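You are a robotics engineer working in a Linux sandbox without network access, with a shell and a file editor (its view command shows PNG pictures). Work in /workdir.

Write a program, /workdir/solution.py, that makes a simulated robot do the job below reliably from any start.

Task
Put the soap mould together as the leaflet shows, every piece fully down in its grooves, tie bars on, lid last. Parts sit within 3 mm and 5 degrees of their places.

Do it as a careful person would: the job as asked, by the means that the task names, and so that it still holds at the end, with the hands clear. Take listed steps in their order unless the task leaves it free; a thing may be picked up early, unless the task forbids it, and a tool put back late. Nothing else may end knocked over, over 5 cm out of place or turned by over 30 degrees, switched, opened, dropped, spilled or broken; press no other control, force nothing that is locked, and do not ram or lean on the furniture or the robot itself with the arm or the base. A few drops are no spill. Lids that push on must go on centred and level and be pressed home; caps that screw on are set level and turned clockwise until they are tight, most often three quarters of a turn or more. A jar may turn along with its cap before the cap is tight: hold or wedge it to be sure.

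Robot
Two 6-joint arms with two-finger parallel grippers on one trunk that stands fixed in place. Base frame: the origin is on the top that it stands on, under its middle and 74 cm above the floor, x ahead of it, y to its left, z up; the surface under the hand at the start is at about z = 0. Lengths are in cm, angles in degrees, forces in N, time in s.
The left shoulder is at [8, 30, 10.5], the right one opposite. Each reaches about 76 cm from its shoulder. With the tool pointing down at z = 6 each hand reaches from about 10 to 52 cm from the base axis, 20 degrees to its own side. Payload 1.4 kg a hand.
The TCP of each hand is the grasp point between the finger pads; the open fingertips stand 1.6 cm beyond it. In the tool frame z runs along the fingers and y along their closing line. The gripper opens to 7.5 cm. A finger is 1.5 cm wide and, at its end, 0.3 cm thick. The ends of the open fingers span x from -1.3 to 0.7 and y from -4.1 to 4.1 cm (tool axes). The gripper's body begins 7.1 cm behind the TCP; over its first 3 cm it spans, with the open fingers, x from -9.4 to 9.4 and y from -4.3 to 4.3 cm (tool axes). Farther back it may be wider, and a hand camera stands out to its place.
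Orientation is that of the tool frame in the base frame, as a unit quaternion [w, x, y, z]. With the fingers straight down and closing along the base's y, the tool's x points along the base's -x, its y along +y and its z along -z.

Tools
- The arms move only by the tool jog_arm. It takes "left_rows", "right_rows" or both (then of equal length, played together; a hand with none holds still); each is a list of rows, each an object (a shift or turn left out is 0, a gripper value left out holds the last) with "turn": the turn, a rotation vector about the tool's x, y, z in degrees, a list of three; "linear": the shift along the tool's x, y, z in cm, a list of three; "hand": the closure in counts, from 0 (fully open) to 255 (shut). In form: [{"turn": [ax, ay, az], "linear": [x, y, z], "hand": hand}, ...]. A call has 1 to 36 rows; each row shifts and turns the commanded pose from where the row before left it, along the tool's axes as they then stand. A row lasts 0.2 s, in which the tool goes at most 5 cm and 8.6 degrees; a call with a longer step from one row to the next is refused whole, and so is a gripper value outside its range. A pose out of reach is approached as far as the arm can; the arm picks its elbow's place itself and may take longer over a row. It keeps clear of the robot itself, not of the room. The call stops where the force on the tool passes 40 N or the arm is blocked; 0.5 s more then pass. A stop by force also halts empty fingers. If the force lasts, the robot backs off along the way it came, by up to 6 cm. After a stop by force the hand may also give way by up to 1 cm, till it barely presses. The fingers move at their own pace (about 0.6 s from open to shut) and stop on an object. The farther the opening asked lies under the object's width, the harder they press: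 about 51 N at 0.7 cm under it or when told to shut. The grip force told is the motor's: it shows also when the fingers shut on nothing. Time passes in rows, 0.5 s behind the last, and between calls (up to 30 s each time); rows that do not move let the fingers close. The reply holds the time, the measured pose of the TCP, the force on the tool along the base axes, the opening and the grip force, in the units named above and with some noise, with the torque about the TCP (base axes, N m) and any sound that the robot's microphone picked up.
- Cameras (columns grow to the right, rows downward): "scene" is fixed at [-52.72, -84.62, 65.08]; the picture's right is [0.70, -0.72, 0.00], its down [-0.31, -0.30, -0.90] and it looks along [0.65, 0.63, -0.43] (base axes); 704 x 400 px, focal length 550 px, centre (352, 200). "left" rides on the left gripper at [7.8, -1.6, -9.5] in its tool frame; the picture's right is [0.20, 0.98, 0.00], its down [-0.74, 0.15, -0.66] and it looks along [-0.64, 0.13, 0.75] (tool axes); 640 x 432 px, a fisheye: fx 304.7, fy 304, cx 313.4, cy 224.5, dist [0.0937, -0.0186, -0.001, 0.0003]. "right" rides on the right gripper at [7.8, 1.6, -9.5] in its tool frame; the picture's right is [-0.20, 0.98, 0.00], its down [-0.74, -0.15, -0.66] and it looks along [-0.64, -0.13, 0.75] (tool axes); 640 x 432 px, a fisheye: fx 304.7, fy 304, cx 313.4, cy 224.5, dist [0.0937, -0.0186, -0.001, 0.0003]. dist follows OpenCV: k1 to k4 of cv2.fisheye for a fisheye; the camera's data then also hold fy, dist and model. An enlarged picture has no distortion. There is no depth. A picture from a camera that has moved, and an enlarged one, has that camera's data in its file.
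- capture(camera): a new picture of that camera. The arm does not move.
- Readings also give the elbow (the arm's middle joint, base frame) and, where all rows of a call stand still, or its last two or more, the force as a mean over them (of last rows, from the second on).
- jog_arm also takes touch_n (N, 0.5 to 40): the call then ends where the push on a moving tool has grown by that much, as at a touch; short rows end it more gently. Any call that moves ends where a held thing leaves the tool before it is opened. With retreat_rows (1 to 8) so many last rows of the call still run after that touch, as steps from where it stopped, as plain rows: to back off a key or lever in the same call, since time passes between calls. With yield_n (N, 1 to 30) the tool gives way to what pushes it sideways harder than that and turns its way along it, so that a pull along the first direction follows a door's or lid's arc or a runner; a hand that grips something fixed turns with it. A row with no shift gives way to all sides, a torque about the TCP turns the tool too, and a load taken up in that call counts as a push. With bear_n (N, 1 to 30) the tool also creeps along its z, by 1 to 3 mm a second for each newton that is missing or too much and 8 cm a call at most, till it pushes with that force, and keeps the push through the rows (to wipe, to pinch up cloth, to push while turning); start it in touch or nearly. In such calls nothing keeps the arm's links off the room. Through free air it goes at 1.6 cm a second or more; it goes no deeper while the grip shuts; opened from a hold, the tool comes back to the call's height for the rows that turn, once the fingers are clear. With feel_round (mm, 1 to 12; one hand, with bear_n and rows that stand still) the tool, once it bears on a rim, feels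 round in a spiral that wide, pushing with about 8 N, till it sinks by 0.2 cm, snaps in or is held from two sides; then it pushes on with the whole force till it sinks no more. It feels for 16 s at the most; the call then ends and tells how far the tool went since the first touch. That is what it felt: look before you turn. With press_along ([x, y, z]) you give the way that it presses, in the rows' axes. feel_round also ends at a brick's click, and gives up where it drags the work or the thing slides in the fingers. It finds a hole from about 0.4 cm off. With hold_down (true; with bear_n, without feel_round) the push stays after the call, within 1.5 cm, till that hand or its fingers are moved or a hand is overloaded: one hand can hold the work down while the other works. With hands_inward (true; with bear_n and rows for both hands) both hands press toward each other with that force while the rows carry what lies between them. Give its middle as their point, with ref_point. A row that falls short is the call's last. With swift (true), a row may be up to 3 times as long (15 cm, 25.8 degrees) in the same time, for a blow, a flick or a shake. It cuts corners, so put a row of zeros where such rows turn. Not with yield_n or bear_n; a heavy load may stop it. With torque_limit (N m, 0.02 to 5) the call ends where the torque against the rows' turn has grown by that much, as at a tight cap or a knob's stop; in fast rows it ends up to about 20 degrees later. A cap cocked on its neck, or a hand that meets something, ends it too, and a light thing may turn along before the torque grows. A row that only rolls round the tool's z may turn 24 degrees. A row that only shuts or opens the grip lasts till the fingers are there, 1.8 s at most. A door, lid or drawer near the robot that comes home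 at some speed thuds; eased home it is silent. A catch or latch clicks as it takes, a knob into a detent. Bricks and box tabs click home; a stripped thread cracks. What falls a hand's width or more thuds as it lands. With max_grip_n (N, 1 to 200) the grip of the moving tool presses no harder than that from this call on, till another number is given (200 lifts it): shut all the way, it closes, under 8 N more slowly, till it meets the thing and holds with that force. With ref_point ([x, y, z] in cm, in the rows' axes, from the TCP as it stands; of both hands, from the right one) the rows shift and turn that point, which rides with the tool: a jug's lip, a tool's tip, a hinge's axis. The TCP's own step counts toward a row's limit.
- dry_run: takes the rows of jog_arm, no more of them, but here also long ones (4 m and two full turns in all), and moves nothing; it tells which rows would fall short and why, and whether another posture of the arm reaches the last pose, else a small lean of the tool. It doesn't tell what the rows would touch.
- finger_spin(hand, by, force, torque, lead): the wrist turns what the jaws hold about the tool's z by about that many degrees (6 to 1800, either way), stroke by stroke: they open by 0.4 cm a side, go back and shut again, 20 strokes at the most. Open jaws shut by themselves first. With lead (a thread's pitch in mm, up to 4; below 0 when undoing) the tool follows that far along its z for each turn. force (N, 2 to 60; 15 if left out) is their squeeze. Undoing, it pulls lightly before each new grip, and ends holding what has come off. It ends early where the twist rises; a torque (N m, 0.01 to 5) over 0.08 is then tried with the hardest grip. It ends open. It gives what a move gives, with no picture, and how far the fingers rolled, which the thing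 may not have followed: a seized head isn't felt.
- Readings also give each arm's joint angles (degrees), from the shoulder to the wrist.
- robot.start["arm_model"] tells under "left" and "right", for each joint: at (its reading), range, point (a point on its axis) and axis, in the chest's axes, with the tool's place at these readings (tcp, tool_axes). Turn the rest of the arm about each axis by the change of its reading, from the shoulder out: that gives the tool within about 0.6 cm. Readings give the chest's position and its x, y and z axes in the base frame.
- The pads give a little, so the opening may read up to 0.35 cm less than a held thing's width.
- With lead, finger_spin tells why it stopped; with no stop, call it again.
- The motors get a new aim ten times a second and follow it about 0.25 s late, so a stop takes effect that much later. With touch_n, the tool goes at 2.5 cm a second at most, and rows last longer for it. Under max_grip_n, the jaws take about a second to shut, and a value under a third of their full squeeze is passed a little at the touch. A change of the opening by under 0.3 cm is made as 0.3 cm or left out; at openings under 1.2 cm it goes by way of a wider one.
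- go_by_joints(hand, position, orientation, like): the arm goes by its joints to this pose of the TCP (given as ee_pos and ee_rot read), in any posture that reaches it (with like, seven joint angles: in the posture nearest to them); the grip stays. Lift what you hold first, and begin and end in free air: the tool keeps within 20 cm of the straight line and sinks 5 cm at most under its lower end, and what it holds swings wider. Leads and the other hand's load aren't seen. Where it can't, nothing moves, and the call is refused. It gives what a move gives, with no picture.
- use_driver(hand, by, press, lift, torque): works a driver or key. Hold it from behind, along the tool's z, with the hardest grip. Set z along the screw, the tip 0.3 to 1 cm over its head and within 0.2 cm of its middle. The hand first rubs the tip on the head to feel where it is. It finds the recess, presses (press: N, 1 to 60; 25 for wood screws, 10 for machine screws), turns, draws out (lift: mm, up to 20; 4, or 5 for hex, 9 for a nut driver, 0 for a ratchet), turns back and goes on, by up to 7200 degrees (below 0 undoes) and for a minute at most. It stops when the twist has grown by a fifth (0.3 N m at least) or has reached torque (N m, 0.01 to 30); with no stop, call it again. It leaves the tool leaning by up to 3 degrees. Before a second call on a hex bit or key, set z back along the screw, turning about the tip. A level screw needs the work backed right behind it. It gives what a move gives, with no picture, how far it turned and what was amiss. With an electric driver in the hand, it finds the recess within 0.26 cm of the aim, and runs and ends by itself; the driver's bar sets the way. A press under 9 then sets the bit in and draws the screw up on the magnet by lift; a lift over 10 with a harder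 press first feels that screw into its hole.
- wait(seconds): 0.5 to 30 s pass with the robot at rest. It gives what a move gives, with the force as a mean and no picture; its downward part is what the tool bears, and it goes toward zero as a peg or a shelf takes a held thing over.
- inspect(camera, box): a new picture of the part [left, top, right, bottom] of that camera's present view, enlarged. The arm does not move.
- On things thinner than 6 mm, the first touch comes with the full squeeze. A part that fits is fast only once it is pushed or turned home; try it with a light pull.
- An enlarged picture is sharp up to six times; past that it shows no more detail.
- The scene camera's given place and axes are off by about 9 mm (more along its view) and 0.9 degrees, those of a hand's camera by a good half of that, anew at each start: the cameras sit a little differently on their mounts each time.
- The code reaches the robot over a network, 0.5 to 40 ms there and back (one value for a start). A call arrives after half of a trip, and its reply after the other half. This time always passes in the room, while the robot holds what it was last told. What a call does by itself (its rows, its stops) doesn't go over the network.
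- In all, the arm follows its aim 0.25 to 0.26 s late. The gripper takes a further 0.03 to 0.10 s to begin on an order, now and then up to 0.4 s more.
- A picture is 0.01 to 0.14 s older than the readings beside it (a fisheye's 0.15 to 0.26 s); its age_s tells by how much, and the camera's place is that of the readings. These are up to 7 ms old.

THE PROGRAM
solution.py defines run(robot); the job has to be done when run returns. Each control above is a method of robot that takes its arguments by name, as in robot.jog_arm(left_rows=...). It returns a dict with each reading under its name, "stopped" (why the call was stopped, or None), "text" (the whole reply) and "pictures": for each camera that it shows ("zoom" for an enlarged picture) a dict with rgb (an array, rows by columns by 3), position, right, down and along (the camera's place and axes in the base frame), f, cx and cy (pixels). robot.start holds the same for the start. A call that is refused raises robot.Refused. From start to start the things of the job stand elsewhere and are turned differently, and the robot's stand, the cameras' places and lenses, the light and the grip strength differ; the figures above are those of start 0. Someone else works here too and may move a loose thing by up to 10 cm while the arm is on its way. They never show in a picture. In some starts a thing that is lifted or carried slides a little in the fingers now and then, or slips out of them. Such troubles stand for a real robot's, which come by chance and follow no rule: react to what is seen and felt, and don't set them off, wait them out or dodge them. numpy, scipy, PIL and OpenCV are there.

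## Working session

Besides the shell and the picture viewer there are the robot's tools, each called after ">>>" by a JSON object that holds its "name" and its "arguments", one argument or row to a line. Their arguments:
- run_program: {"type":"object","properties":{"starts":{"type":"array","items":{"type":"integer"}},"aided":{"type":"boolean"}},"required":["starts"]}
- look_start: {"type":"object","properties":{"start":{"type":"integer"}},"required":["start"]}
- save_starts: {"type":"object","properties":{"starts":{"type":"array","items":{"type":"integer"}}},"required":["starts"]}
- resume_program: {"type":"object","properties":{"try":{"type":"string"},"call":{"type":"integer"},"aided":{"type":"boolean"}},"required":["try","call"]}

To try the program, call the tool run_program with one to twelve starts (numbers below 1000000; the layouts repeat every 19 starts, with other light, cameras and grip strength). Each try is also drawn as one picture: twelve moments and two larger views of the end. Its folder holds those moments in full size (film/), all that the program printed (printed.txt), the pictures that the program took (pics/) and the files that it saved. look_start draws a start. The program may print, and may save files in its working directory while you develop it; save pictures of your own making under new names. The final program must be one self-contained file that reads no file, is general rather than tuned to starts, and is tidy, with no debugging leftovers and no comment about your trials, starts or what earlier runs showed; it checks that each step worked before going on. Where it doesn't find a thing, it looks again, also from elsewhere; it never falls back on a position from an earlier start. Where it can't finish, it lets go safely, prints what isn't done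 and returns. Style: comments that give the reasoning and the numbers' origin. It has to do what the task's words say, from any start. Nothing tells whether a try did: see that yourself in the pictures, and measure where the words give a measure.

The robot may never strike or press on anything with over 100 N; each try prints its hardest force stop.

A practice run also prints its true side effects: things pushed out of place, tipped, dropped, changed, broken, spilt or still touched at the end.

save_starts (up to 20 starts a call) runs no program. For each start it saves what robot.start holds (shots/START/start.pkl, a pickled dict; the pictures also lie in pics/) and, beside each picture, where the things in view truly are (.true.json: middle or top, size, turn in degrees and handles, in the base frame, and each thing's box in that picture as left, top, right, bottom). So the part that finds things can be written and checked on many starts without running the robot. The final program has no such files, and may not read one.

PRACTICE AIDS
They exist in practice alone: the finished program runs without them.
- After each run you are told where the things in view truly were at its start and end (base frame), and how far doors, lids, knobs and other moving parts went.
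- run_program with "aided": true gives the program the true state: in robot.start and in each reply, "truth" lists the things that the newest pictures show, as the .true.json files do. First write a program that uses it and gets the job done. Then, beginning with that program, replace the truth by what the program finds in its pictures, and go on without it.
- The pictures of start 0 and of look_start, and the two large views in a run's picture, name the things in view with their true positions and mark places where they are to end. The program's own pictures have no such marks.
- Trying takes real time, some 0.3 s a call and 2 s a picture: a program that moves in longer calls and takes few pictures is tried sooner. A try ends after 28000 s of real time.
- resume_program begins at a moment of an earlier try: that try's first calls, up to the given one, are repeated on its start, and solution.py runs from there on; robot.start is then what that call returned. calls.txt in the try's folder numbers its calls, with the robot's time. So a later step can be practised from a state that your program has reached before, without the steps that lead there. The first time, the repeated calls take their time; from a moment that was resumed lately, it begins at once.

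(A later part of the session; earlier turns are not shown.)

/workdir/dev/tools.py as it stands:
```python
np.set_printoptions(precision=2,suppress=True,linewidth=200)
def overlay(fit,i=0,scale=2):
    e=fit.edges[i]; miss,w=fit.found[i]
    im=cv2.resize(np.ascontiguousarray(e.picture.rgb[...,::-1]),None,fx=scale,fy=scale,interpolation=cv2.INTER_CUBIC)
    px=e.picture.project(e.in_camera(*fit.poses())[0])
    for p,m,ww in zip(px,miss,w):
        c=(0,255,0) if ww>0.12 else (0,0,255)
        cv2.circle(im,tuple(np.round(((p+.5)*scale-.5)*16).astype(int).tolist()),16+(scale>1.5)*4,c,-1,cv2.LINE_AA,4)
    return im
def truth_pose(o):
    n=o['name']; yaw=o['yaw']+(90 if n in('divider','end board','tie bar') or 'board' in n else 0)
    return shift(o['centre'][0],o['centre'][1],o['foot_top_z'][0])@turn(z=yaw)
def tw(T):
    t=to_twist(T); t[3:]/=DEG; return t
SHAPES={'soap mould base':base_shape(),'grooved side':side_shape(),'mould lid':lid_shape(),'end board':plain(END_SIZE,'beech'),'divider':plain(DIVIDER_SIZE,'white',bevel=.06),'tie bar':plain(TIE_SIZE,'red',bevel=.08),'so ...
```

```bash
cd /workdir; cat src/c_vision.py src/d_world.py
```

```text
# ---------------------------------------------------------------- pictures and their edges

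class Picture:
    """One picture with its lens."""

    def __init__(self, data):
        self.f = np.array([data['f'], data.get('fy', data['f'])])
        self.centre = np.array([data['cx'], data['cy']]) - (0.5 if 'dist' in data else 0.1)
        self.bend = np.r_[np.asarray(data['dist'])[::-1], 1.0] if data.get('model') == 'fisheye' else None
        self.rgb = np.ascontiguousarray(data['rgb'])
        self.size = np.array(self.rgb.shape[1::-1])
        self.smooth = cv2.GaussianBlur(self.rgb.astype(np.float32), (0, 0), 0.7)

    def project(self, p):
        """Pixels of points in the camera's frame."""
        if self.bend is None:
            return p[..., :2] / np.maximum(p[..., 2:], 1e-3) * self.f + self.centre
        radius = np.hypot(p[..., 0], p[..., 1]) + 1e-12
        angle = np.arctan2(radius, p[..., 2])
        angle = angle * np.polyval(self.bend, np.minimum(angle, 1.4) ** 2)
        return p[..., :2] * (angle / radius)[..., None] * self.f + self.centre

    def rays(self, pixels):
        flat = (pixels - self.centre) / self.f
        if self.bend is None:
            return unit(np.concatenate([flat, np.ones_like(flat[..., :1])], -1))
        radius = angle = np.linalg.norm(flat, axis=-1, keepdims=True) + 1e-12
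        for _ in range(6):
            angle = radius / np.polyval(self.bend, angle ** 2)
        return np.concatenate([flat / radius * np.sin(angle), np.cos(angle)], -1)

    def shows(self, pixels, border=4):
        inside = ((pixels > border) & (pixels < self.size - 1 - border)).all(-1)
        if self.bend is not None:  # the fisheye's corners are black beyond this radius
            inside &= np.linalg.norm(pixels - self.centre, axis=-1) < 345 - border
        return inside

    def colours(self, pixels):
        return cv2.remap(self.smooth, pixels.astype(np.float32), None, cv2.INTER_LINEAR,
                         borderMode=cv2.BORDER_REPLICATE)


# Brightness, and two hues that count more: shadows change the first and hardly the others.
CONTRAST = np.array([[1 / 3, 1 / 3, 1 / 3], [1.5, -1.5, 0], [0, 1.5, -1.5]])
PLANES = 1000  # more than any shape has; a surface's label is its thing's number times this, plus its plane


def trace(things, poses, eye, rays):
    """What rays from the eye meet first: distance, the surface's label (0: table, -1: lump) and colour."""
    reach = np.where(rays[:, 2] < -1e-6, -eye[2] / np.minimum(rays[:, 2], -1e-6), 1e4)
    label, tone = np.zeros(len(rays), int), np.tile(np.log(PAINT['table']), (len(rays), 1))
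    for k, (thing, where) in enumerate(zip(things, poses)):
        shape, R = thing.shape, where[:3, :3]
        t, piece, face = shape.cast((eye - where[:3, 3]) @ R, rays @ R)
        hit = t < reach
        piece, face = piece[hit], face[hit]
        reach[hit], tone[hit] = t[hit], shape.tones[piece, face]
        label[hit] = np.where(piece < shape.solid, (k + 1) * PLANES + shape.planes[piece, face], -1)
    return reach, label, tone


class Edges:
    """Points on the edges that a picture should show, with the evidence for an edge at each pixel
    along their normals. Things that are not traced only hide others."""

    def __init__(self, picture, camera, things, poses, traced, reach, spacing):
        self.picture, self.reach = picture, reach
        rows = np.vstack([np.zeros((0, 8))] + [self.outline(thing.shape, k, inv(camera) @ poses[k], spacing)
                                               for k, thing in enumerate(things) if thing in traced])
        self.owner, self.edge, self.local = rows[:, 0].astype(int), rows[:, 1].astype(int), rows[:, 2:5]
        seen, turned = self.in_camera(camera, poses)
        self.pixel = picture.project(seen)
        tangent = unit(picture.project(seen + 0.01 * np.einsum('nij,nj->ni', turned, rows[:, 5:])) - self.pixel)
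        self.normal = tangent[:, ::-1] * [1, -1]

        # Keep edges that nothing hides and that have a plain surface on either hand:
        # a neighbour within 2.5 pixels would pull the measurement aside.
        probes = self.pixel + np.array([-2.5, -0.4, 0.4, 2.5])[:, None, None] * self.normal
        rays = np.vstack([picture.rays(probes).reshape(-1, 3), unit(seen)]) @ camera[:3, :3].T
        far, label, tone = (a.reshape(5, len(seen), *a.shape[1:]) for a in trace(things, poses, camera[:3, 3], rays))
        rounding = 2 * np.array([t.shape.bevel for t in things])[self.owner] + 0.12
        self.step = (tone[3] - tone[0]) @ CONTRAST.T
        keep = far[4] > np.linalg.norm(seen, axis=1) - rounding
        keep &= (label[:4] >= 0).all(0) & (label[0] != label[3]) & (np.linalg.norm(self.step, axis=1) > 0.15)
        keep &= ((label[1:3] == label[0]) | (label[1:3] == label[3])).all(0)
        for name in ('owner', 'edge', 'local', 'pixel', 'normal', 'step'):
            setattr(self, name, getattr(self, name)[keep])
        self.measure()

    def outline(self, shape, index, in_camera, spacing):
        """Edge points of one thing, evenly spaced in the picture."""
        sight = inv(in_camera)[:3, 3] - shape.points
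        front1, front2 = (sight * shape.face1).sum(1) > 0, (sight * shape.face2).sum(1) > 0
        k = np.flatnonzero(front1 | front2)
        seen = apply(in_camera, shape.points[k])
        pixel = self.picture.project(seen)
        inside = self.picture.shows(pixel) & (seen[:, 2] > 1)
        k, pixel = k[inside], pixel[inside]
        # Short edges get their points closer together, as they alone tell where a thin part ends.
        steps = np.linalg.norm(np.diff(pixel, axis=0, prepend=pixel[:1]), axis=1)
        steps = np.minimum(steps * np.where(shape.short[k], 3, 1), spacing)
        k = k[np.diff(np.cumsum(steps) // spacing, prepend=0) > 0]
        # Edges are rounded: an outline lies where the line of sight grazes the rounding.
        corner = shape.face1[k] + shape.face2[k]
        graze = unit(np.cross(sight[k], shape.along[k]))
        graze *= np.sign((graze * corner).sum(1, keepdims=True))
        out = np.where((front1 & front2)[k, None], unit(corner), graze)
        return np.c_[np.full(len(k), index), shape.edge[k], shape.points[k] + shape.bevel * (out - corner), shape.along[k]]

    def measure(self):
        """Scores each place along the normals by how well the colours change the expected way."""
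        count, reach = len(self.pixel), self.reach
        self.score, self.peaks = np.zeros((count, 2 * reach + 1)), np.full((count, 2 * reach + 1), np.inf)
        if not count:
            return
        across = np.arange(-reach - 2, reach + 3)[:, None] * self.normal[:, None]
        tangent = (self.normal[:, ::-1] * [1, -1])[:, None]
        strip = np.mean([self.picture.colours(self.pixel[:, None] + across + s * tangent) for s in (-1.5, 0, 1.5)], 0)
        level = cv2.blur(strip, (5, 1)) + 8.0
        slope = strip[:, 2:] - strip[:, :-2]
        change = (slope / level[:, 1:-1]) @ CONTRAST.T
        size = np.linalg.norm(change, axis=2) + 1e-9
        agreement = (change * unit(self.step)[:, None]).sum(2) / size
        strength = size * np.clip(agreement + 0.3, 0, 1)
        self.score = (strength ** 2 / (strength ** 2 + 0.12 ** 2))[:, 1:-1]
        # The edge's place is where the plain (not the relative) change peaks: that has no bias to the dark.
        plain_size = np.linalg.norm((slope / level.mean(1, keepdims=True)) @ CONTRAST.T, axis=2)
        before, here, after = plain_size[:, :-2], plain_size[:, 1:-1], plain_size[:, 2:]
        peak = (here > before) & (here >= after) & (self.score > 0.15)
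        fraction = 0.5 * (after - before) / np.maximum(2 * here - before - after, 1e-9)
        # Blur spreads light into the dark: an edge shows 0.22 pixels aside for each factor e of contrast.
        light = np.log(strip.mean(2) + 5.0)
        glare = 0.22 * (light[:, :-4] - light[:, 4:])
        self.peaks = np.where(peak, np.arange(-reach, reach + 1) + fraction - glare, np.inf)

    def in_camera(self, camera, poses):
        """The points in the camera's frame, and the rotations of their things into it."""
        T = (inv(camera) @ np.array(poses))[self.owner]
        return np.einsum('nij,nj->ni', T[:, :3, :3], self.local) + T[:, :3, 3], T[:, :3, :3]

    def offsets(self, camera, poses):
        """How far the points have moved along their normals, and the slope of that by the twists
        of the camera and of each thing."""
        seen, turned = self.in_camera(camera, poses)
        pixel = self.picture.project(seen)
        slope = np.stack([((self.picture.project(seen + 1e-4 * e) - pixel) * self.normal).sum(1)
                          for e in np.eye(3)], 1) / 1e-4
        by_twist = np.zeros((len(seen), len(poses) + 1, 6))
        by_twist[:, 0] = -np.c_[slope, np.cross(seen, slope)]
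        own = np.einsum('ni,nij->nj', slope, turned)
        by_twist[np.arange(len(seen)), self.owner + 1] = np.c_[own, np.cross(self.local, own)]
        return ((pixel - self.pixel) * self.normal).sum(1), by_twist.reshape(len(seen), 6 * len(poses) + 6)

    def match(self, moved, width):
        """Distance to the likeliest edge near each point, and that match's weight."""
        miss = self.peaks - moved[:, None]
        weight = self.score * np.maximum(0, 1 - (miss / width) ** 2) ** 2
        best, n = weight.argmax(1), np.arange(len(moved))
        return np.where(weight[n, best] > 0, miss[n, best], 0), weight[n, best]


# ---------------------------------------------------------------- what is known of the scene
# The arms truly lie degrees away from their readings, while the grooves leave half a millimetre.
# So one Kalman filter holds the errors of the arms and cameras together with the poses of all
# things, and every picture improves all of them.

class World:
    def __init__(self):
        self.state, self.cover, self.things = np.zeros(0), np.zeros((0, 0)), []

    def reserve(self, doubt):
        """Adds unknown numbers with these standard deviations, and tells where they stand."""
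        self.state = np.r_[self.state, np.zeros(len(doubt))]
        self.cover = block_diag(self.cover, np.diag(np.square(doubt)))
        return slice(len(self.state) - len(doubt), len(self.state))

    def loosen(self, at, doubt, keep=1.0):
        """Keeps this share of what is known of some numbers, and adds new doubt."""
        self.state[at] *= keep
        self.cover[at] *= keep
        self.cover[:, at] *= keep
        self.cover[at, at] += np.diag(np.square(doubt))

    def known(self):
        return [thing for thing in self.things if thing.rest is not None]


class Thing:
    """A shape that lies on the table (parent None) or rides on a hand or on another thing."""

    def __init__(self, world, name, shape=None):
        self.world, self.name, self.shape = world, name, shape
        self.at, self.parent, self.rest = world.reserve(np.zeros(6)), None, None
        if shape is not None:
            world.things.append(self)

    def put(self, parent, local, doubt):
        """Starts afresh from this pose on the parent; doubt is in the thing's own axes."""
        self.parent, self.rest = parent, local
        self.world.loosen(self.at, doubt, keep=0)

    def loosen(self, doubt):
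        self.world.loosen(self.at, doubt)

    @property
    def local(self):
        return self.rest @ from_twist(self.world.state[self.at])

    @property
    def pose(self):
        return self.local if self.parent is None else self.parent.pose @ self.local

    def slope(self):
        """How the pose's twist depends on the filter's numbers."""
        slope = np.zeros((6, len(self.world.state)))
        if self.parent is not None:
            slope = carry(inv(self.local)) @ self.parent.slope()
        slope[:, self.at] += np.eye(6)
        return slope


class Fit:
    """Changes the world's numbers till the edges of the traced things lie on those in the pictures,
    all of which one camera took from one place. It has to end with accept or with undo."""

    def __init__(self, world, camera, pictures, traced):
        self.world, self.camera, self.pictures, self.traced = world, camera, pictures, traced
        self.things, self.before = world.known(), world.state.copy()
        # The free directions, scaled so that each has a doubt of one.
        slope = np.vstack([camera.slope()] + [t.slope() * (t in traced) for t in self.things])
        sizes, axes = np.linalg.eigh(slope @ world.cover @ slope.T)
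        sizes, axes = np.sqrt(sizes[sizes > 1e-10]), axes[:, sizes > 1e-10]
        self.to_twists, self.to_state = axes * sizes, world.cover @ slope.T @ axes / sizes
        self.step = np.zeros(len(sizes))

    def move(self, step):
        self.step = self.step + step
        self.world.state = self.before + self.to_state @ self.step

    def poses(self):
        return self.camera.pose, [thing.pose for thing in self.things]

    def search(self, scale=1.0, tries=1500):
        """A wide search in the first picture: poses are drawn from the doubts, and drawn again
        round the best of them, while the evidence is blurred less and less."""
        camera, poses = self.poses()
        reach = 60
        edges = Edges(self.pictures[0], camera, self.things, poses, self.traced, reach, 12.0)
        if len(edges.pixel) < 10:
            return self
        slope = edges.offsets(camera, poses)[1] @ self.to_twists
        _, sizes, axes = np.linalg.svd(slope / np.sqrt(len(slope)), full_matrices=False)
        widest = scale * np.linalg.norm(sizes)
        if widest < 1.5:  # the refining reaches that far by itself
            return self
        axes = axes[:9]
        slope, start = slope @ axes.T, axes @ self.step
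        random, rows = np.random.default_rng(0), np.arange(len(slope))[:, None]
        mean, cover = np.zeros(len(axes)), np.eye(len(axes)) * scale ** 2
        for blur in np.geomspace(np.clip(widest / 2.5, 1.5, 10), 1.0, 8):
            offsets = np.arange(-int(2.5 * blur), int(2.5 * blur) + 1)
            padded = np.pad(edges.score, ((0, 0), (len(offsets) // 2 + 1,) * 2))
            score = np.max([padded[:, i:i + 2 * reach + 3] * np.exp(-0.5 * (o / blur) ** 2)
                            for i, o in enumerate(offsets)], 0)
            steps = mean + random.standard_normal((tries, len(mean))) @ np.linalg.cholesky(cover).T
            at = np.clip(np.rint(slope @ steps.T) + reach + 1, 0, 2 * reach + 2).astype(int)
            total = 60 * score[rows, at].mean(0) - 0.1 * np.square((steps + start) / scale).sum(1)
            best = steps[np.argsort(-total)[:tries // 20]]
            mean, cover = best.mean(0), 0.8 * np.cov(best.T) + 0.2 * cover
        self.move(mean @ axes)
        return self

    def refine(self, widths=(6.0, 3.0, 1.8)):
        """Gauss-Newton steps towards the nearest edges; far ones lose their say as the width shrinks."""
        zooms = [np.sqrt(p.f[0] / self.pictures[0].f[0]) for p in self.pictures]
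        for width in widths:
            camera, poses = self.poses()
            self.edges = [Edges(p, camera, self.things, poses, self.traced, int(width * z + 3), 6.0 * z)
                          for p, z in zip(self.pictures, zooms)]
            for _ in range(4):
                camera, poses = self.poses()
                self.information, pull, self.found = np.eye(len(self.step)), -self.step, []
                for edges, zoom in zip(self.edges, zooms):
                    moved, slope = edges.offsets(camera, poses)
                    slope = slope @ self.to_twists
                    miss, weight = edges.match(moved, width * zoom)
                    self.found.append((miss, weight))
                    # Points on one edge share its error, so a long edge counts less than its length.
                    _, group, sizes = np.unique(edges.owner * PLANES + edges.edge, return_inverse=True,
                                                return_counts=True)
                    weight = weight / (1 + sizes[group] / 8) / (0.2 * width * zoom) ** 2
                    self.information += slope.T @ (weight[:, None] * slope)
                    pull = pull + slope.T @ (weight * miss)
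                self.move(np.linalg.solve(self.information, pull))
        return self

    def support(self, *things):
        """The share of these things' expected edge points that was found, and how many were expected."""
        wanted = [k for k, thing in enumerate(self.things) if not things or thing in things]
        weights = np.concatenate([w[np.isin(e.owner, wanted)] for e, (_, w) in zip(self.edges, self.found)])
        return ((weights > 0.12).mean() if len(weights) else 0.0), len(weights)

    def accept(self):
        gain = np.eye(len(self.step)) - np.linalg.inv(self.information)
        cover = self.world.cover - self.to_state @ gain @ self.to_state.T
        self.world.cover = (cover + cover.T) / 2

    def undo(self):
        self.world.state = self.before.copy()
```

```bash
cd /workdir; cat src/e_hand.py; cat dev/mk.sh dev/stub.py dev/drag.py
```

```text
# ---------------------------------------------------------------- the arms

JOINTS = [0, 1, 3, 4, 5, 6]  # of the seven readings the third never moves
BACKLASH = np.array([0.11, 0.035, 0.01, 0.01, 0.04, 0.035]) * DEG  # how far a moving link trails its reading
FRICTION = np.array([0.2, 0.5, 0.42, 0.27, 0.32, 0.32]) * DEG + BACKLASH  # and how far its command
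FULL_OPENING = 7.5
# Sizes of the arm's errors: the joints' zeros, their sag for each N m, the seat of the whole arm,
# and a slack of the tool that changes from move to move.
SLACK = spread(0.07, 0.07, 0.07, 0.17, 0.17, 0.17)
ARM_DOUBT = np.r_[np.full(6, 1.8 * DEG), np.array([0.1, 0.15, 0.15, 0.7, 0.7, 0.5]) * DEG,
                  spread(0.7, 0.4, 0.4, 0.5, 0.9, 0.5), SLACK]
FINGERS, PALM = (finger_shape(-1), finger_shape(1)), palm_shape()


def read_pose(position, quaternion):
    w, vector = quaternion[0], np.array(quaternion[1:], float)
    return pose(rot(2 * np.arctan2(np.linalg.norm(vector), w) * unit(vector)), position)


def camera_pose(data):
    return pose(nearest_rotation(np.array([data['right'], data['down'], data['along']]).T), data['position'])


class Hand:
    """One arm. Its poses are true ones: the readings with the learned errors added."""

    def __init__(self, world, robot, side):
        self.world, self.robot, self.side = world, robot, side
        model, chest = robot.start['arm_model'][side], np.array(robot.start['chest position'])
        self.home, self.points = np.array(model['at'])[JOINTS] * DEG, np.array(model['point'])[JOINTS] + chest
        self.axes, self.limits = unit(np.array(model['axis'])[JOINTS]), np.array(model['range'])[JOINTS].T * DEG
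        self.home_tool = pose(nearest_rotation(np.array(model['tool_axes']).T), model['tcp'] + chest)
        self.foot = shift(*self.points[0])
        self.at = world.reserve(ARM_DOUBT)
        self.slack = slice(self.at.stop - 6, self.at.stop)

        self.reading = read_pose(robot.start[side + '_ee_pos'], robot.start[side + '_ee_rot'])
        self.command, self.joints = self.reading, self.home
        self.bias = np.zeros(6)
        self.camera = Thing(world, side + ' camera')
        self.camera.put(self, inv(self.reading) @ camera_pose(robot.start['pictures'][side]),
                        spread(0.35, 0.35, 0.8, 0.5, 0.5, 0.5))
        self.fingers = [Thing(world, side + ' finger', shape) for shape in FINGERS]
        self.palm = Thing(world, side + ' palm', PALM)
        self.palm.put(self, np.eye(4), np.zeros(6))
        self.read(robot.start)

    # ---- geometry

    def chain(self, joints):
        """The tool's pose at these joint angles, and the joints' axes and points."""
        R, p, axes, points = np.eye(3), np.zeros(3), [], []
        for axis, point, angle in zip(self.axes, self.points, joints - self.home):
            axes.append(R @ axis)
            points.append(R @ point + p)
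            R = R @ rot(axis * angle)
            p = points[-1] - R @ point
        return pose(R, p) @ self.home_tool, np.array(axes), np.array(points)

    def loads(self, joints):
        """The torques of the arm's weight (N m), from rough masses of its links."""
        tool, axes, points = self.chain(joints)
        middles = np.array([points[0], points[1:3].mean(0), points[2:4].mean(0), points[3], points[4],
                            apply(tool, (-3.5, 0, -9))])
        weights = np.array([0, 13, 10, 4.5, 4, 7])[:, None] * -UP / 100
        return np.array([np.cross(middles[j:] - points[j], weights[j:]).sum(0) @ axes[j] for j in range(6)])

    def inverse(self, goal, joints, limits):
        """Joint angles for a pose of the bare model, and by how much they miss it (cm; 3 degrees count as one)."""
        scale = np.array([1, 1, 1, 20, 20, 20])
        for _ in range(40):
            tool, axes, points = self.chain(joints)
            miss = scale * np.r_[goal[:3, 3] - tool[:3, 3], rotvec(goal[:3, :3] @ tool[:3, :3].T)]
            slope = scale[:, None] * np.c_[np.cross(axes, tool[:3, 3] - points), axes].T
            pinned = np.where(joints <= limits[0], miss @ slope < 0, (joints >= limits[1]) & (miss @ slope > 0))
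            slope[:, pinned] = 0
            step = np.linalg.solve(slope.T @ slope + 0.1 * np.eye(6), miss @ slope)
            joints = np.clip(joints + step / max(1, np.abs(step).max() / 0.4), *limits)
            if np.abs(step).max() < 1e-4:
                break
        return joints, np.linalg.norm(miss)

    def errors(self):
        zeros, sag, seat, slack = self.world.state[self.at].reshape(4, 6)
        return zeros, sag, self.foot @ from_twist(seat) @ inv(self.foot), from_twist(slack)

    def true_pose(self, joints):
        zeros, sag, seat, slack = self.errors()
        return seat @ self.chain(joints + zeros + sag * self.load)[0] @ slack

    @property
    def pose(self):
        return self.true_pose(self.joints)

    def slope(self):
        zeros, sag = self.errors()[:2]
        tool, axes, points = self.chain(self.joints + zeros + sag * self.load)
        by_joint = np.c_[np.cross(axes, tool[:3, 3] - points) @ tool[:3, :3], axes @ tool[:3, :3]].T
        slope = np.zeros((6, len(self.world.state)))
        slope[:, self.at] = np.c_[by_joint, by_joint * self.load, carry(inv(tool) @ self.foot), np.eye(6)]
        return slope

    def solve(self, goal, near=None, margin=0.7):
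        """The joint readings that bring the tool to a true pose, and by how much they miss it."""
        zeros, sag, seat, slack = self.errors()
        if near is None:
            out = goal[:3, 3] - self.points[0]
            bearing = np.arctan2(out[1], out[0])
            near = np.r_[bearing, self.home[1:5], np.clip(wrap(bearing / DEG - heading(goal) + 180), -110, 110) * DEG]
        limits = self.limits + np.array([[margin], [-margin]]) * DEG
        for _ in range(2):
            error = zeros + sag * self.loads(near)
            joints, miss = self.inverse(inv(seat) @ goal @ inv(slack), near + error, limits + error)
            near = joints - error
        return near, miss

    # ---- readings

    def place(self, reading):
        """Takes in a new reading of the tool. The farther it has moved, the less of its slack is known."""
        distance, angle = gap(self.reading, reading)
        keep = np.exp(-0.005 - distance / 20 - angle / 40)
        self.world.loosen(self.slack, SLACK * np.sqrt(1 - keep ** 2), keep)
        self.reading, self.motors = reading, self.inverse(reading, self.motors, self.limits + [[-1], [1]])[0]
        self.joints = np.clip(self.joints, self.motors - BACKLASH, self.motors + BACKLASH)
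        self.load = self.loads(self.joints)

    def read(self, reply):
        self.motors = np.array(reply[self.side + '_joint angles'])[JOINTS] * DEG
        self.place(read_pose(reply[self.side + '_ee_pos'], reply[self.side + '_ee_rot']))
        self.opening, self.squeeze = reply[self.side + '_width'], reply[self.side + '_finger_force']
        self.force = np.array(reply[self.side + '_wrist_force'])
        for sign, finger in zip((-1, 1), self.fingers):
            finger.put(self, shift(y=sign * self.opening / 2), spread(0.02, 0.02, 0.02, 0, 0, 0))

    def capture(self):
        data = self.robot.capture(camera=self.side)['pictures'][self.side]
        self.place(camera_pose(data) @ inv(self.camera.rest))
        return Picture(data)

    def enlarge(self, picture, spot, size):
        """An enlarged picture of size cm round a point, or None if the camera doesn't show that."""
        seen = apply(inv(self.camera.pose), spot)
        pixel = picture.project(seen)
        if seen[2] < 1 or not picture.shows(pixel, 15):
            return None
        half = np.clip(picture.f[0] * size / 2 / np.linalg.norm(seen), 50, 110)
        middle = np.clip(pixel, half, picture.size - half)
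        box = [int(v) for v in np.r_[middle - half, middle + half]]
        return Picture(self.robot.inspect(camera=self.side, box=box)['pictures']['zoom'])

    def look(self, *spots, size=8.0, picture=None):
        """Improves the world from a new picture, and from enlarged ones round the given points.
        Returns the fit; things that are not where they were thought to be have no say in it."""
        pictures = [picture or self.capture()]
        traced = [thing for thing in self.world.known() if thing.parent is None or thing.name[-4:] != 'nger']
        fit = self.agree(pictures, traced)
        closer = [p for p in (self.enlarge(pictures[0], spot() if callable(spot) else spot, size) for spot in spots) if p]
        if closer and fit.traced:
            fit.pictures = pictures + closer
            fit.refine((3.0, 1.8))
        fit.accept()
        return fit

    def agree(self, pictures, traced):
        """The fit of as many of these things as agree with the pictures."""
        while True:
            fit = Fit(self.world, self.camera, pictures, traced).search().refine()
            if fit.support()[0] < 0.6 and traced:
                first = fit.support()[0], fit.step
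                fit.move(-fit.step)
                if fit.search(2.5).refine().support()[0] < first[0]:
                    fit.move(first[1] - fit.step)
                    fit.refine((3.0, 1.8))
            shares = {thing: fit.support(thing) for thing in traced}
            wrong = [thing for thing, (share, count) in shares.items() if count >= 8 and share < 0.45]
            if not wrong:
                return fit
            fit.undo()
            traced = [thing for thing in traced if thing not in wrong]

    # ---- motion

    def lead(self):
        """How far each joint's command lies ahead of the joint."""
        return self.inverse(self.command, self.joints, self.limits + [[-1], [1]])[0] - self.joints - self.bias

    def play(self, path, opening=None, rest=1, **options):
        """Moves through joint readings, a row each. A joint's command leads by its friction,
        so that the tool keeps to the path where joints start or turn back."""
        rows, joints, lead = [], self.joints, self.lead()
        for wanted in path:
            lead, joints = np.clip(lead + 4 * (wanted - joints), -FRICTION, FRICTION), wanted
            rows.append(self.chain(np.clip(joints + lead + self.bias, *self.limits))[0])
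        return self.send(rows, opening, rest, **options)

    def send(self, commands, opening=None, rest=1, **options):
        """Sends commanded poses as rows. Returns why the arm stopped early, or None."""
        rows = []
        for command in commands:
            distance, angle = gap(self.command, command)
            count = int(max(distance / 4.8, angle / 8.3)) + 1  # a row's limits are 5 cm and 8.6 degrees
            for between in [blend(self.command, command, (k + 1) / count) for k in range(count)]:
                step = to_twist(inv(self.command) @ between)
                rows.append({'linear': step[:3].tolist(), 'turn': (step[3:] / DEG).tolist()})
                self.command = between
        rows += [{} for _ in range(rest)]
        if opening is not None:
            rows[0]['hand'] = int(round(255 * (1 - opening / FULL_OPENING)))
        for first in range(0, len(rows), 36):
            reply = self.robot.jog_arm(**{self.side + '_rows': rows[first:first + 36]}, **options)
            self.read(reply)
            if reply['stopped']:
                self.command = self.reading
                return reply['stopped']

    def course(self, poses, pace, start=None):
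        """Joint readings along straight lines through true poses, at pace cm a row."""
        path, last = [self.joints], self.pose if start is None else start
        for goal in poses:
            distance, angle = gap(last, goal)
            count = int(max(distance / pace, angle / (2 * pace))) + 1
            for k in range(count):
                path.append(self.solve(blend(last, goal, (k + 1) / count), path[-1])[0])
            last = goal
        return path[1:]

    def line(self, *poses, pace=2.0, **options):
        return self.play(self.course(poses, pace), **options)

    def swing(self, goal, pace=3.0, **options):
        """Goes a long way: evenly in the joints, which keeps within their ranges, but on a straight rise."""
        start, end = self.pose, self.solve(goal)[0]
        distance, angle = gap(start, goal)
        count = int(max(distance / pace, angle / (2 * pace), np.abs(end - self.joints).max() / DEG / 8)) + 1
        path = []
        for share in np.arange(1, count + 1) / count:
            joints = self.joints + share * (end - self.joints)
            between = self.true_pose(joints)
            between[2, 3] = start[2, 3] + share * (goal[2, 3] - start[2, 3])
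            path.append(self.solve(between, joints)[0])
        travel = np.abs(end - self.joints)
        stopped = self.play(path, **options)
        if not stopped:
            self.bias += 0.3 * (end - self.joints) * (travel > 3 * DEG)
        return stopped

    def settle(self, goal, good, tries=6):
        """Nudges the joints till good() holds. A stuck joint breaks loose with a jump of some tenths
        of a degree, so a nudge may overshoot, and only repeating them gets close."""
        for _ in range(tries):
            if good():
                return True
            error = self.solve(goal, self.joints)[0] - self.joints
            lead, way = self.lead(), np.sign(error)
            lead = np.where(np.abs(error) > 0.07 * DEG, way * np.maximum(FRICTION, way * lead) + error, lead)
            self.send([self.chain(self.joints + self.bias + lead)[0]])
        return good()

    def grip(self, opening, **options):
        self.send([], opening, rest=5, **options)


#!/bin/bash
cd /workdir; cat src/[a-y]_*.py dev/tools.py dev/harness.py "$@" > solution.py; python3 -m py_compile solution.py && wc -l solution.py
def aimed(lean): return turn(y=180-lean)
def flat(T,z=0): return shift(T[0,3],T[1,3],z)@turn(z=heading(T))
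def outlook(hand,bearing,radius=24,height=20,lean=5):
    return shift(*hand.points[0,:2])@turn(z=bearing)@shift(radius,0,height)@aimed(lean)
def setup(robot):
    w=World(); H={s:Hand(w,robot,s) for s in ('left','right')}
    for s,h in H.items():
        f=Fit(w,h.camera,[Picture(robot.start['pictures'][s])],h.fingers).search().refine(); print(f.support(),tw(inv(h.camera.rest)@h.camera.local)); f.accept()
    tr=[o for o in robot.start['truth'] if o['name'] in SHAPES]; K={}
    sides=sorted([o for o in tr if o['name']=='grooved side'],key=lambda o:o['centre'][1])
    for o in tr:
        t=Thing(w,o['name'],SHAPES[o['name']]); P=truth_pose(o)
        if o['name']=='grooved side': P=shift(*P[:3,3])@turn(z=wrap(o['yaw'],180)+(180 if o is sides[0] else 0))
        elif o['name'] in('divider','end board'): P=shift(*P[:3,3])@turn(z=wrap(heading(P)-90,180)+90)
        else: P=shift(*P[:3,3])@turn(z=wrap(heading(P),180))
        loose=o['name'] in('tie bar','mould lid')
        t.put(None,P,spread(.1,.1,.3 if loose else .02,4 if loose else .1,4 if loose else .1,.6)); K.setdefault(o['name'],[]).append(t)
    print({k:len(v) for k,v in K.items()})
    for s,h in H.items():
        sg=1 if s=='left' else -1
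        h.swing(outlook(h,0)); h.look(); h.swing(outlook(h,-sg*50)); h.look()
        h.swing(outlook(h,sg*20)); h.look()
    return w,H['left'],H['right'],K
def drag(hand,base,goal,grasp):
    above=base.pose@shift(z=7)@grasp
    hand.swing(shift(z=7)@above,opening=3.2); hand.line(above); hand.look()
    hand.line(base.pose@shift(z=2.0)@grasp); hand.look()
    hand.line(base.pose@grasp,pace=1); print('at',tw(inv(base.pose@grasp)@hand.pose))
    hand.grip(0); print('grip',hand.opening,hand.squeeze); hand.look()
    grasp=inv(base.pose)@hand.pose; lead=np.zeros(6)
    for it in range(40):
        now=base.pose; d,a=gap(now,goal)
        if d<1 and a<2.5: break
        n=max(d/1.5,a/4,1); want=hand.solve(blend(now,goal,1/n)@grasp,hand.joints)[0]
        mid=hand.joints+lead+0.5*(want-hand.joints)
        hand.send([hand.chain(mid)[0],hand.chain(want+lead)[0]],rest=0)
        lead=0.95*(lead+0.7*(want-hand.joints))
        base.put(None,flat(hand.pose@inv(grasp)),spread(.5,.5,.03,.3,.3,3))
        if it%3==2:
            hand.look(); slip=tw(inv(grasp)@inv(base.pose)@hand.pose); print('  slip',slip)
            grasp=inv(flat(inv(grasp)@inv(base.pose)@hand.pose@inv(grasp)@grasp,0)@np.eye(4))@grasp if False else flat(inv(base.pose)@hand.pose@inv(grasp))@grasp
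        if 0: print(it,'base',base.pose[:2,3],round(heading(base.pose),1),'lead',lead/DEG,'F',hand.force,'w',hand.opening,'z',round(hand.pose[2,3],2))
    hand.send([hand.reading]); hand.grip(3.2); hand.line(shift(z=8)@hand.pose)
    base.loosen(spread(.5,.5,0,0,0,3)); hand.look(); print('end',base.pose[:2,3],heading(base.pose))

def bring(L,R,base,goal):
    if heading(base.pose)>60: base.put(None,base.pose@turn(z=180),spread(.1,.1,.02,.1,.1,.5))
    best=None
    for hand in (L,R):
      for y in (-6.6,6.6):
        for flip in (0,180):
            g=shift(0,y,3.2)@turn(z=flip)@aimed(0)
            S=[hand.solve(blend(base.pose,goal,s)@g,margin=5) for s in (0,.5,1)]
            c=sum(m for q,m in S)*1000+max(abs(q[5]) for q,m in S)
            if best is None or c<best[0]: best=(c,hand,g)
    h=best[1]; drag(h,base,goal,best[2]); h.line(shift(z=5)@h.pose); h.swing(outlook(h,20 if h is L else -20))
```

```bash
cd /workdir; cat dev/x2.py dev/x3.py dev/harness.py dev/tools.py dev/lib.py dev/replay.py
```

```text
def take(hand,thing,grasp,width,lift,spare=2.2):
    hand.swing(thing.pose@shift(z=8)@grasp,opening=min(7.5,width+spare)); hand.look()
    hand.line(thing.pose@shift(z=4)@grasp); hand.look()
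    hand.line(thing.pose@grasp,pace=1)
    err=lambda: tw(inv(thing.pose@grasp)@hand.pose)
    print('at',err()); hand.settle(thing.pose@grasp,lambda: abs(err()[1])<.1 and np.abs(err()[3:]).max()<.6,3); print('at',err())
    hand.grip(0); print('grip',hand.opening,hand.squeeze,err())
    t=to_twist(inv(grasp)@inv(thing.pose)@hand.pose)*[1,0,1,0,1,0]
    thing.put(hand,inv(grasp@from_twist(t)),spread(.2,.08,.2,.7,1.5,.7))
    up=thing.pose@inv(thing.local)
    hand.line(shift(z=2.5)@up,pace=.8); print('lifted',hand.force); hand.line(shift(z=lift)@up)
    thing.loosen(spread(.1,.02,.1,.2,1,.2))
    f=hand.look(); print('held',f.support(thing),tw(grasp@thing.local))
def ends(part,F,L):
    T=inv(F())@part.pose
    return np.r_[apply(T,(L/2,0,0)),apply(T,(-L/2,0,0)),np.degrees(np.arcsin(T[2,1]))]
def put_side(L,base,side,seat,flip):
    W=turn(z=flip); F=lambda: base.pose@seat@W
    def tilted(z,back,angle,y=0): return F()@shift(16.5-back,y,z)@turn(y=angle)@shift(-16.5)@W@inv(side.local)
    def show(n):
        T=inv(F())@side.pose@W; e=np.r_[apply(T,(16.5,0,0))-[16.5,0,0],apply(T,(-16.5,0,0))+[16.5,0,0],np.degrees(np.arcsin(T[2,1]))]
        if n: print(n,'far',e[:3],'near',e[3:6],'roll %.2f'%e[6],'F',L.force,'lead',L.lead()/DEG)
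        return e
    far=lambda: apply(F(),(15.5,0,1.2))
    L.swing(tilted(5.7,.7,4)); L.look(); show('above')
    L.line(tilted(2.0,.7,4),pace=1); L.look(far); show('hover')
    for k in range(6):
        ok=L.settle(tilted(2.0,.7,4),lambda: abs(show('')[1])<.035 and abs(show('')[4])<.15,1); show('settle')
        if ok: break
    L.look(far); show('hover')
    L.line(tilted(.3,.7,4),pace=.25); show('in'); side.loosen(spread(.03,.02,.03,.2,1,.2)); base.loosen(spread(.1,.1,0,0,0,.3)); L.look(far); e=show('in')
    if e[2]>.8:
        P=[tilted(.3,.7,4,y) for y in (.15,-.15,.3,-.3,0)]
        L.line(*P,pace=.08); show('wiggle'); side.loosen(spread(.03,.02,.03,.2,1,.2)); base.loosen(spread(.1,.1,0,0,0,.3)); L.look(far); e=show('wiggle')
    L.line(tilted(.3,-.3,4),pace=.2); show('fwd')
    L.line(tilted(.1,-.3,1),tilted(-.2,-.1,0),pace=.2,start=None) if 0 else L.line(tilted(.1,-.3,1),tilted(-.2,-.1,0),pace=.2)
    show('down'); side.loosen(spread(.1,.02,.1,.2,1,.2)); base.loosen(spread(.1,.1,0,0,0,.3)); L.look(far); e=show('down')
    L.send([L.reading]); L.grip(3.6)
    side.put(base,seat,spread(.1,.05,.3,1,1,.2)); L.line(shift(z=6)@L.pose); f=L.look(far); print('placed',f.support(side),tw(inv(seat)@side.local))
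    L.line(shift(z=4)@L.pose)
def sides(L,K,base):
    S=sorted(K['grooved side'],key=lambda t:t.pose[1,3])
    for s,y,flip in zip(S,(-GROOVE_Y,GROOVE_Y),(180,0)):
        take(L,s,turn(z=flip)@shift(z=5.8)@aimed(18),1.4,7)
        put_side(L,base,s,shift(0,y,GROOVE_FLOOR)@turn(z=flip),flip)
    L.swing(outlook(L,20)); return S
def span(base,S,x,z):
    near,far=[apply(s.pose,(x*np.sign(s.local[0,0]),0,SIDE_SIZE[2])) for s in S]
    mid=(near+far)/2; d=far-near
    return shift(mid[0],mid[1],z)@turn(z=np.degrees(np.arctan2(d[1],d[0])))
def shake(base,S,part):
    part.loosen(spread(.05,.02,.05,.2,1.5,.2)); base.loosen(spread(.03,.03,0,0,0,.1))
    for s in S: s.loosen(spread(.03,.02,0,1,0,.05))
def put_plate(R,base,S,plate,x):
    F=lambda: span(base,S,x,2.6); H=5.9
    def tilted(z,back,angle,y=0): return F()@shift(4.8-back,y,z)@turn(y=angle)@shift(-4.8)@inv(plate.local)
    def show(n):
        T=inv(F())@plate.pose; e=np.r_[apply(T,(4.8,0,0))-[4.8,0,H],apply(T,(-4.8,0,0))+[4.8,0,-H],np.degrees(np.arcsin(T[2,1]))]
        if n: print(n,'far',e[:3],'near',e[3:6],'roll %.2f'%e[6],'F',R.force,'lead',R.lead()/DEG,'tilt',np.array([np.degrees(s.local[2,1]) for s in S]))
        return e
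    far=lambda: apply(F(),(4.5,0,H)); near=lambda: apply(F(),(-4.5,0,H+.8))
    R.swing(tilted(H+3,.3,9)); R.look(); show('above')
    R.line(tilted(H+.6,.3,9),pace=1); R.look(far,near,size=5); show('hover')
    for k in range(8):
        ok=R.settle(tilted(H+.6,.3,9),lambda: abs(show('')[1])<.03 and abs(show('')[4])<.05 and abs(show('')[0]+.3)<.2,1); show('settle')
        if ok: break
    R.look(far,near,size=5); show('hover')
    R.line(tilted(H-.9,.3,9),pace=.2); show('in'); shake(base,S,plate); R.look(far,size=5); e=show('in')
    if e[2]>-.3:
        P=[tilted(H-.7,.3,9,y) for y in (.15,-.15,.3,-.3,0)]
        R.line(*P,pace=.08); show('wiggle'); shake(base,S,plate); R.look(far,size=5); e=show('wiggle')
    R.line(tilted(H-.9,-.1,9),tilted(H-1.3,-.1,0),pace=.2); show('level'); shake(base,S,plate); R.look(near,size=5); e=show('level')
    if e[5]>-.3:
        P=[tilted(H-1.1,-.1,0,y) for y in (.15,-.15,.3,-.3,0)]
        R.line(*P,pace=.08); show('wiggle2'); shake(base,S,plate); R.look(near,size=5); e=show('wiggle2')
    R.line(tilted(-.2,0,0),pace=.6); show('down'); shake(base,S,plate); R.look(); e=show('down')
    R.send([R.reading]); R.grip(R.opening+1.6)
    seat=inv(base.pose)@F(); plate.put(base,seat,spread(.05,.05,.5,1,1,.5)); shake(base,S,plate); R.line(shift(z=7)@R.pose); f=R.look(); print('placed',f.support(plate),tw(inv(seat)@plate.local))
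def put_tie(R,base,S,tie,x):
    F=lambda: span(base,S,x,8.5); W=turn(z=0 if (tie.local[0,0]<0) else 180)
    def at(z,y=0): return F()@shift(0,y,z)@W@inv(tie.local)
    def show(n):
        T=inv(F())@tie.pose@W; e=np.r_[apply(T,(4.95,0,0))-[4.95,0,0],apply(T,(-4.95,0,0))+[4.95,0,0],np.degrees(np.arcsin(T[2,1]))]
        if n: print(n,'far',e[:3],'near',e[3:6],'roll %.2f'%e[6],'F',R.force,'lead',R.lead()/DEG,'tilt',np.array([np.degrees(s.local[2,1]) for s in S]))
        return e
    far=lambda: apply(F(),(4.95,0,2)); near=lambda: apply(F(),(-4.95,0,2))
    R.swing(at(5.5)); R.look(); show('above')
    R.line(at(2.5),pace=1); R.look(far,near,size=5); show('hover')
    for k in range(8):
        ok=R.settle(at(2.5),lambda: np.abs(show('')[[1,4]]).max()<.06 and abs(show('')[0])<.08,1); show('settle')
        if ok: break
    R.look(far,near,size=5); show('hover')
    R.line(at(1.1),pace=.2); show('in'); shake(base,S,tie); R.look(near,size=5); e=show('in')
    R.line(at(-.3),pace=.3); show('down'); shake(base,S,tie); R.look(near,size=5); e=show('down')
    R.send([R.reading]); R.grip(R.opening+1.6)
    seat=inv(base.pose)@F(); tie.put(base,seat,spread(.05,.05,.8,1,3,.5)); shake(base,S,tie); R.line(shift(z=6)@R.pose); f=R.look(near,far,size=5); print('placed',f.support(tie),tw(inv(seat)@tie.local))
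def main(robot):
    w,L,R,K=setup(robot); base=K['soap mould base'][0]
    bring(L,R,base,shift(27,6)@turn(z=-30)); S=sides(L,K,base)
    E=sorted(K['end board'],key=lambda t:t.pose[0,3]); D=sorted(K['divider'],key=lambda t:t.pose[0,3])
    for p,x in zip(E+D,[-END_X,END_X]+[k*SLOT_PITCH for k in range(-2,3)]):
        print('=====',p.name,x,robot.n); h=p.shape.bounds[1,2]
        take(R,p,shift(z=h-1.5)@aimed(20),p.shape.bounds[1,1]*2,9.5,1.8)
        put_plate(R,base,S,p,x)
    for p,x in zip(K['tie bar'],(-PIN_X,PIN_X)):
        print('=====',p.name,x,robot.n)
        G=[turn(z=f)@shift(z=1.85)@aimed(15) for f in (0,180)]
        g=min(G,key=lambda g:sum(R.solve(shift(z=z)@p.pose@g)[1]*100+abs(R.solve(shift(z=z)@p.pose@g)[0][5]) for z in(0,9)))
        R.swing(shift(z=12)@flat(p.pose)@g); take(R,p,g,2.2,9.5); put_tie(R,base,S,p,x)
    R.swing(outlook(R,-20))
    lid=K['mould lid'][0]; print('===== lid',robot.n)
    g=turn(z=wrap(-heading(lid.pose)-5,180))@shift(z=3.2)@aimed(15); take(L,lid,g,2.7,10,3)
    W=turn(z=0); at=lambda z: base.pose@shift(z=8.5+z)@inv(lid.local)
    L.swing(at(4)); L.look(); L.line(at(2)); L.look(); print(tw(inv(base.pose)@lid.pose)); L.line(at(-.2),pace=.4); print(tw(inv(base.pose)@lid.pose)); L.send([L.reading]); L.grip(6)
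    lid.put(base,shift(z=8.5),spread(.3,.3,.3,1,1,2)); L.line(shift(z=5)@L.pose); L.look(); print(tw(lid.local)); L.swing(outlook(L,20))

# ======== dev harness
import pickle,time,traceback
LOG=[]; SHOT=[0]; SAVE=[True]
class Rec:
    def __init__(s,robot): s.r=robot; s.start=robot.start; s.Refused=robot.Refused; LOG.append(('start',{},robot.start)); s.truth=robot.start.get('truth'); s.n=0
    def __getattr__(s,n):
        def f(**k):
            r=getattr(s.r,n)(**k); s.n+=1
            if 'truth' in r and n=='capture': s.truth=r['truth']
            if r.get('stopped'): print('   STOPPED',s.n,r['stopped'])
            LOG.append((n,k,{a:b for a,b in r.items() if a!='pictures'}|({'pictures':{c:{a:b for a,b in p.items() if a!='rgb'} for c,p in r['pictures'].items()}} if 'pictures' in r else {}))); return r
        return f
_look=Hand.look
def look(self,*a,**k):
    before=self.camera.pose; fit=_look(self,*a,**k); n=self.robot.n
    drop=[t.name for t in self.world.known() if t not in fit.traced and 'finger' not in t.name]
    print('   look',n,self.side,'%.2f %d'%fit.support(),'inn',tw(inv(before)@self.camera.pose),'chi %.1f'%np.linalg.norm(fit.step),drop or '')
    if SAVE[0] and fit.traced:
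        ims=[overlay(fit,0,1.48)[:639]]+[cv2.resize(overlay(fit,i,1),(639,639)) for i in range(1,len(fit.edges))]
        cv2.imwrite('o%03d.jpg'%n,np.hstack(ims),[1,80])
    return fit
Hand.look=look
def run(robot):
    try: main(Rec(robot))
    except Exception: print(traceback.format_exc())
    finally: pickle.dump(LOG,open('log.pkl','wb'))
np.set_printoptions(precision=2,suppress=True,linewidth=200)
def overlay(fit,i=0,scale=2):
    e=fit.edges[i]; miss,w=fit.found[i]
    im=cv2.resize(np.ascontiguousarray(e.picture.rgb[...,::-1]),None,fx=scale,fy=scale,interpolation=cv2.INTER_CUBIC)
    px=e.picture.project(e.in_camera(*fit.poses())[0])
    for p,m,ww in zip(px,miss,w):
        c=(0,255,0) if ww>0.12 else (0,0,255)
        cv2.circle(im,tuple(np.round(((p+.5)*scale-.5)*16).astype(int).tolist()),16+(scale>1.5)*4,c,-1,cv2.LINE_AA,4)
    return im
def truth_pose(o):
    n=o['name']; yaw=o['yaw']+(90 if n in('divider','end board','tie bar') or 'board' in n else 0)
    return shift(o['centre'][0],o['centre'][1],o['foot_top_z'][0])@turn(z=yaw)
def tw(T):
    t=to_twist(T); t[3:]/=DEG; return t
SHAPES={'soap mould base':base_shape(),'grooved side':side_shape(),'mould lid':lid_shape(),'end board':plain(END_SIZE,'beech'),'divider':plain(DIVIDER_SIZE,'white',bevel=.06),'tie bar':plain(TIE_SIZE,'red',bevel=.08),'soap mould dividers board':rack_shape(),'soap mould sides board':stand_shape()}
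import glob,pickle,sys,os,json,time
for f in sorted(glob.glob('/workdir/src/[a-y]_*.py')): exec(compile(open(f).read(),f,'exec'))
exec(open('/workdir/dev/tools.py').read())
def montage(ims,cols,out='/workdir/pics/m.png'):
    h=max(i.shape[0] for i in ims); w=max(i.shape[1] for i in ims); L=[]
    for i in ims:
        c=np.zeros((h,w,3),np.uint8); c[:i.shape[0],:i.shape[1]]=i; L.append(c)
    while len(L)%cols: L.append(np.zeros((h,w,3),np.uint8))
    cv2.imwrite(out,np.vstack([np.hstack(L[r:r+cols]) for r in range(0,len(L),cols)]))
class Fake:
    def __init__(s,start): s.start=start
import pickle,cv2,glob,os,numpy as np
class Done(BaseException): pass
class Replay:
    Refused=RuntimeError
    def __init__(s,run,upto=10**9):
        s.dir=f'/workdir/runs/{run}'; s.L=pickle.load(open(s.dir+'/log.pkl','rb')); s.start=s.L[0][2]; s.n=0; s.upto=upto; s.truth=s.start.get('truth')
        s.files={}
        for f in sorted(glob.glob(s.dir+'/pics/*.png'),key=lambda f:int(os.path.basename(f).split('_')[0]))[3:]: s.files.setdefault(f[:-4].split('_')[-1],[]).append(f)
        s.at={}; cnt={}
        for i,(n,a,r) in enumerate(s.L[1:],1):
            for c in r.get('pictures',{}): k=cnt.get(c,0); cnt[c]=k+1; s.at[i,c]=s.files[c][k] if k<len(s.files.get(c,[])) else None
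    def reply(s,i):
        n,a,r=s.L[i]; r=dict(r)
        if r.get('pictures'): r['pictures']={c:dict(p,rgb=cv2.imread(s.at[i,c])[...,::-1].copy()) for c,p in r['pictures'].items()}
        return r
    def __getattr__(s,name):
        def f(**k):
            s.n+=1
            if s.n>=len(s.L) or s.n>s.upto: raise Done()
            assert s.L[s.n][0]==name,(s.n,name,s.L[s.n][0])
            r=s.reply(s.n)
            if 'truth' in r and name=='capture': s.truth=r['truth']
            return r
        return f
def load(run):
    g={}; exec(compile(open(f'/workdir/runs/{run}/solution.py').read(),'sol','exec'),g); g['SAVE'][0]=False; return g
```

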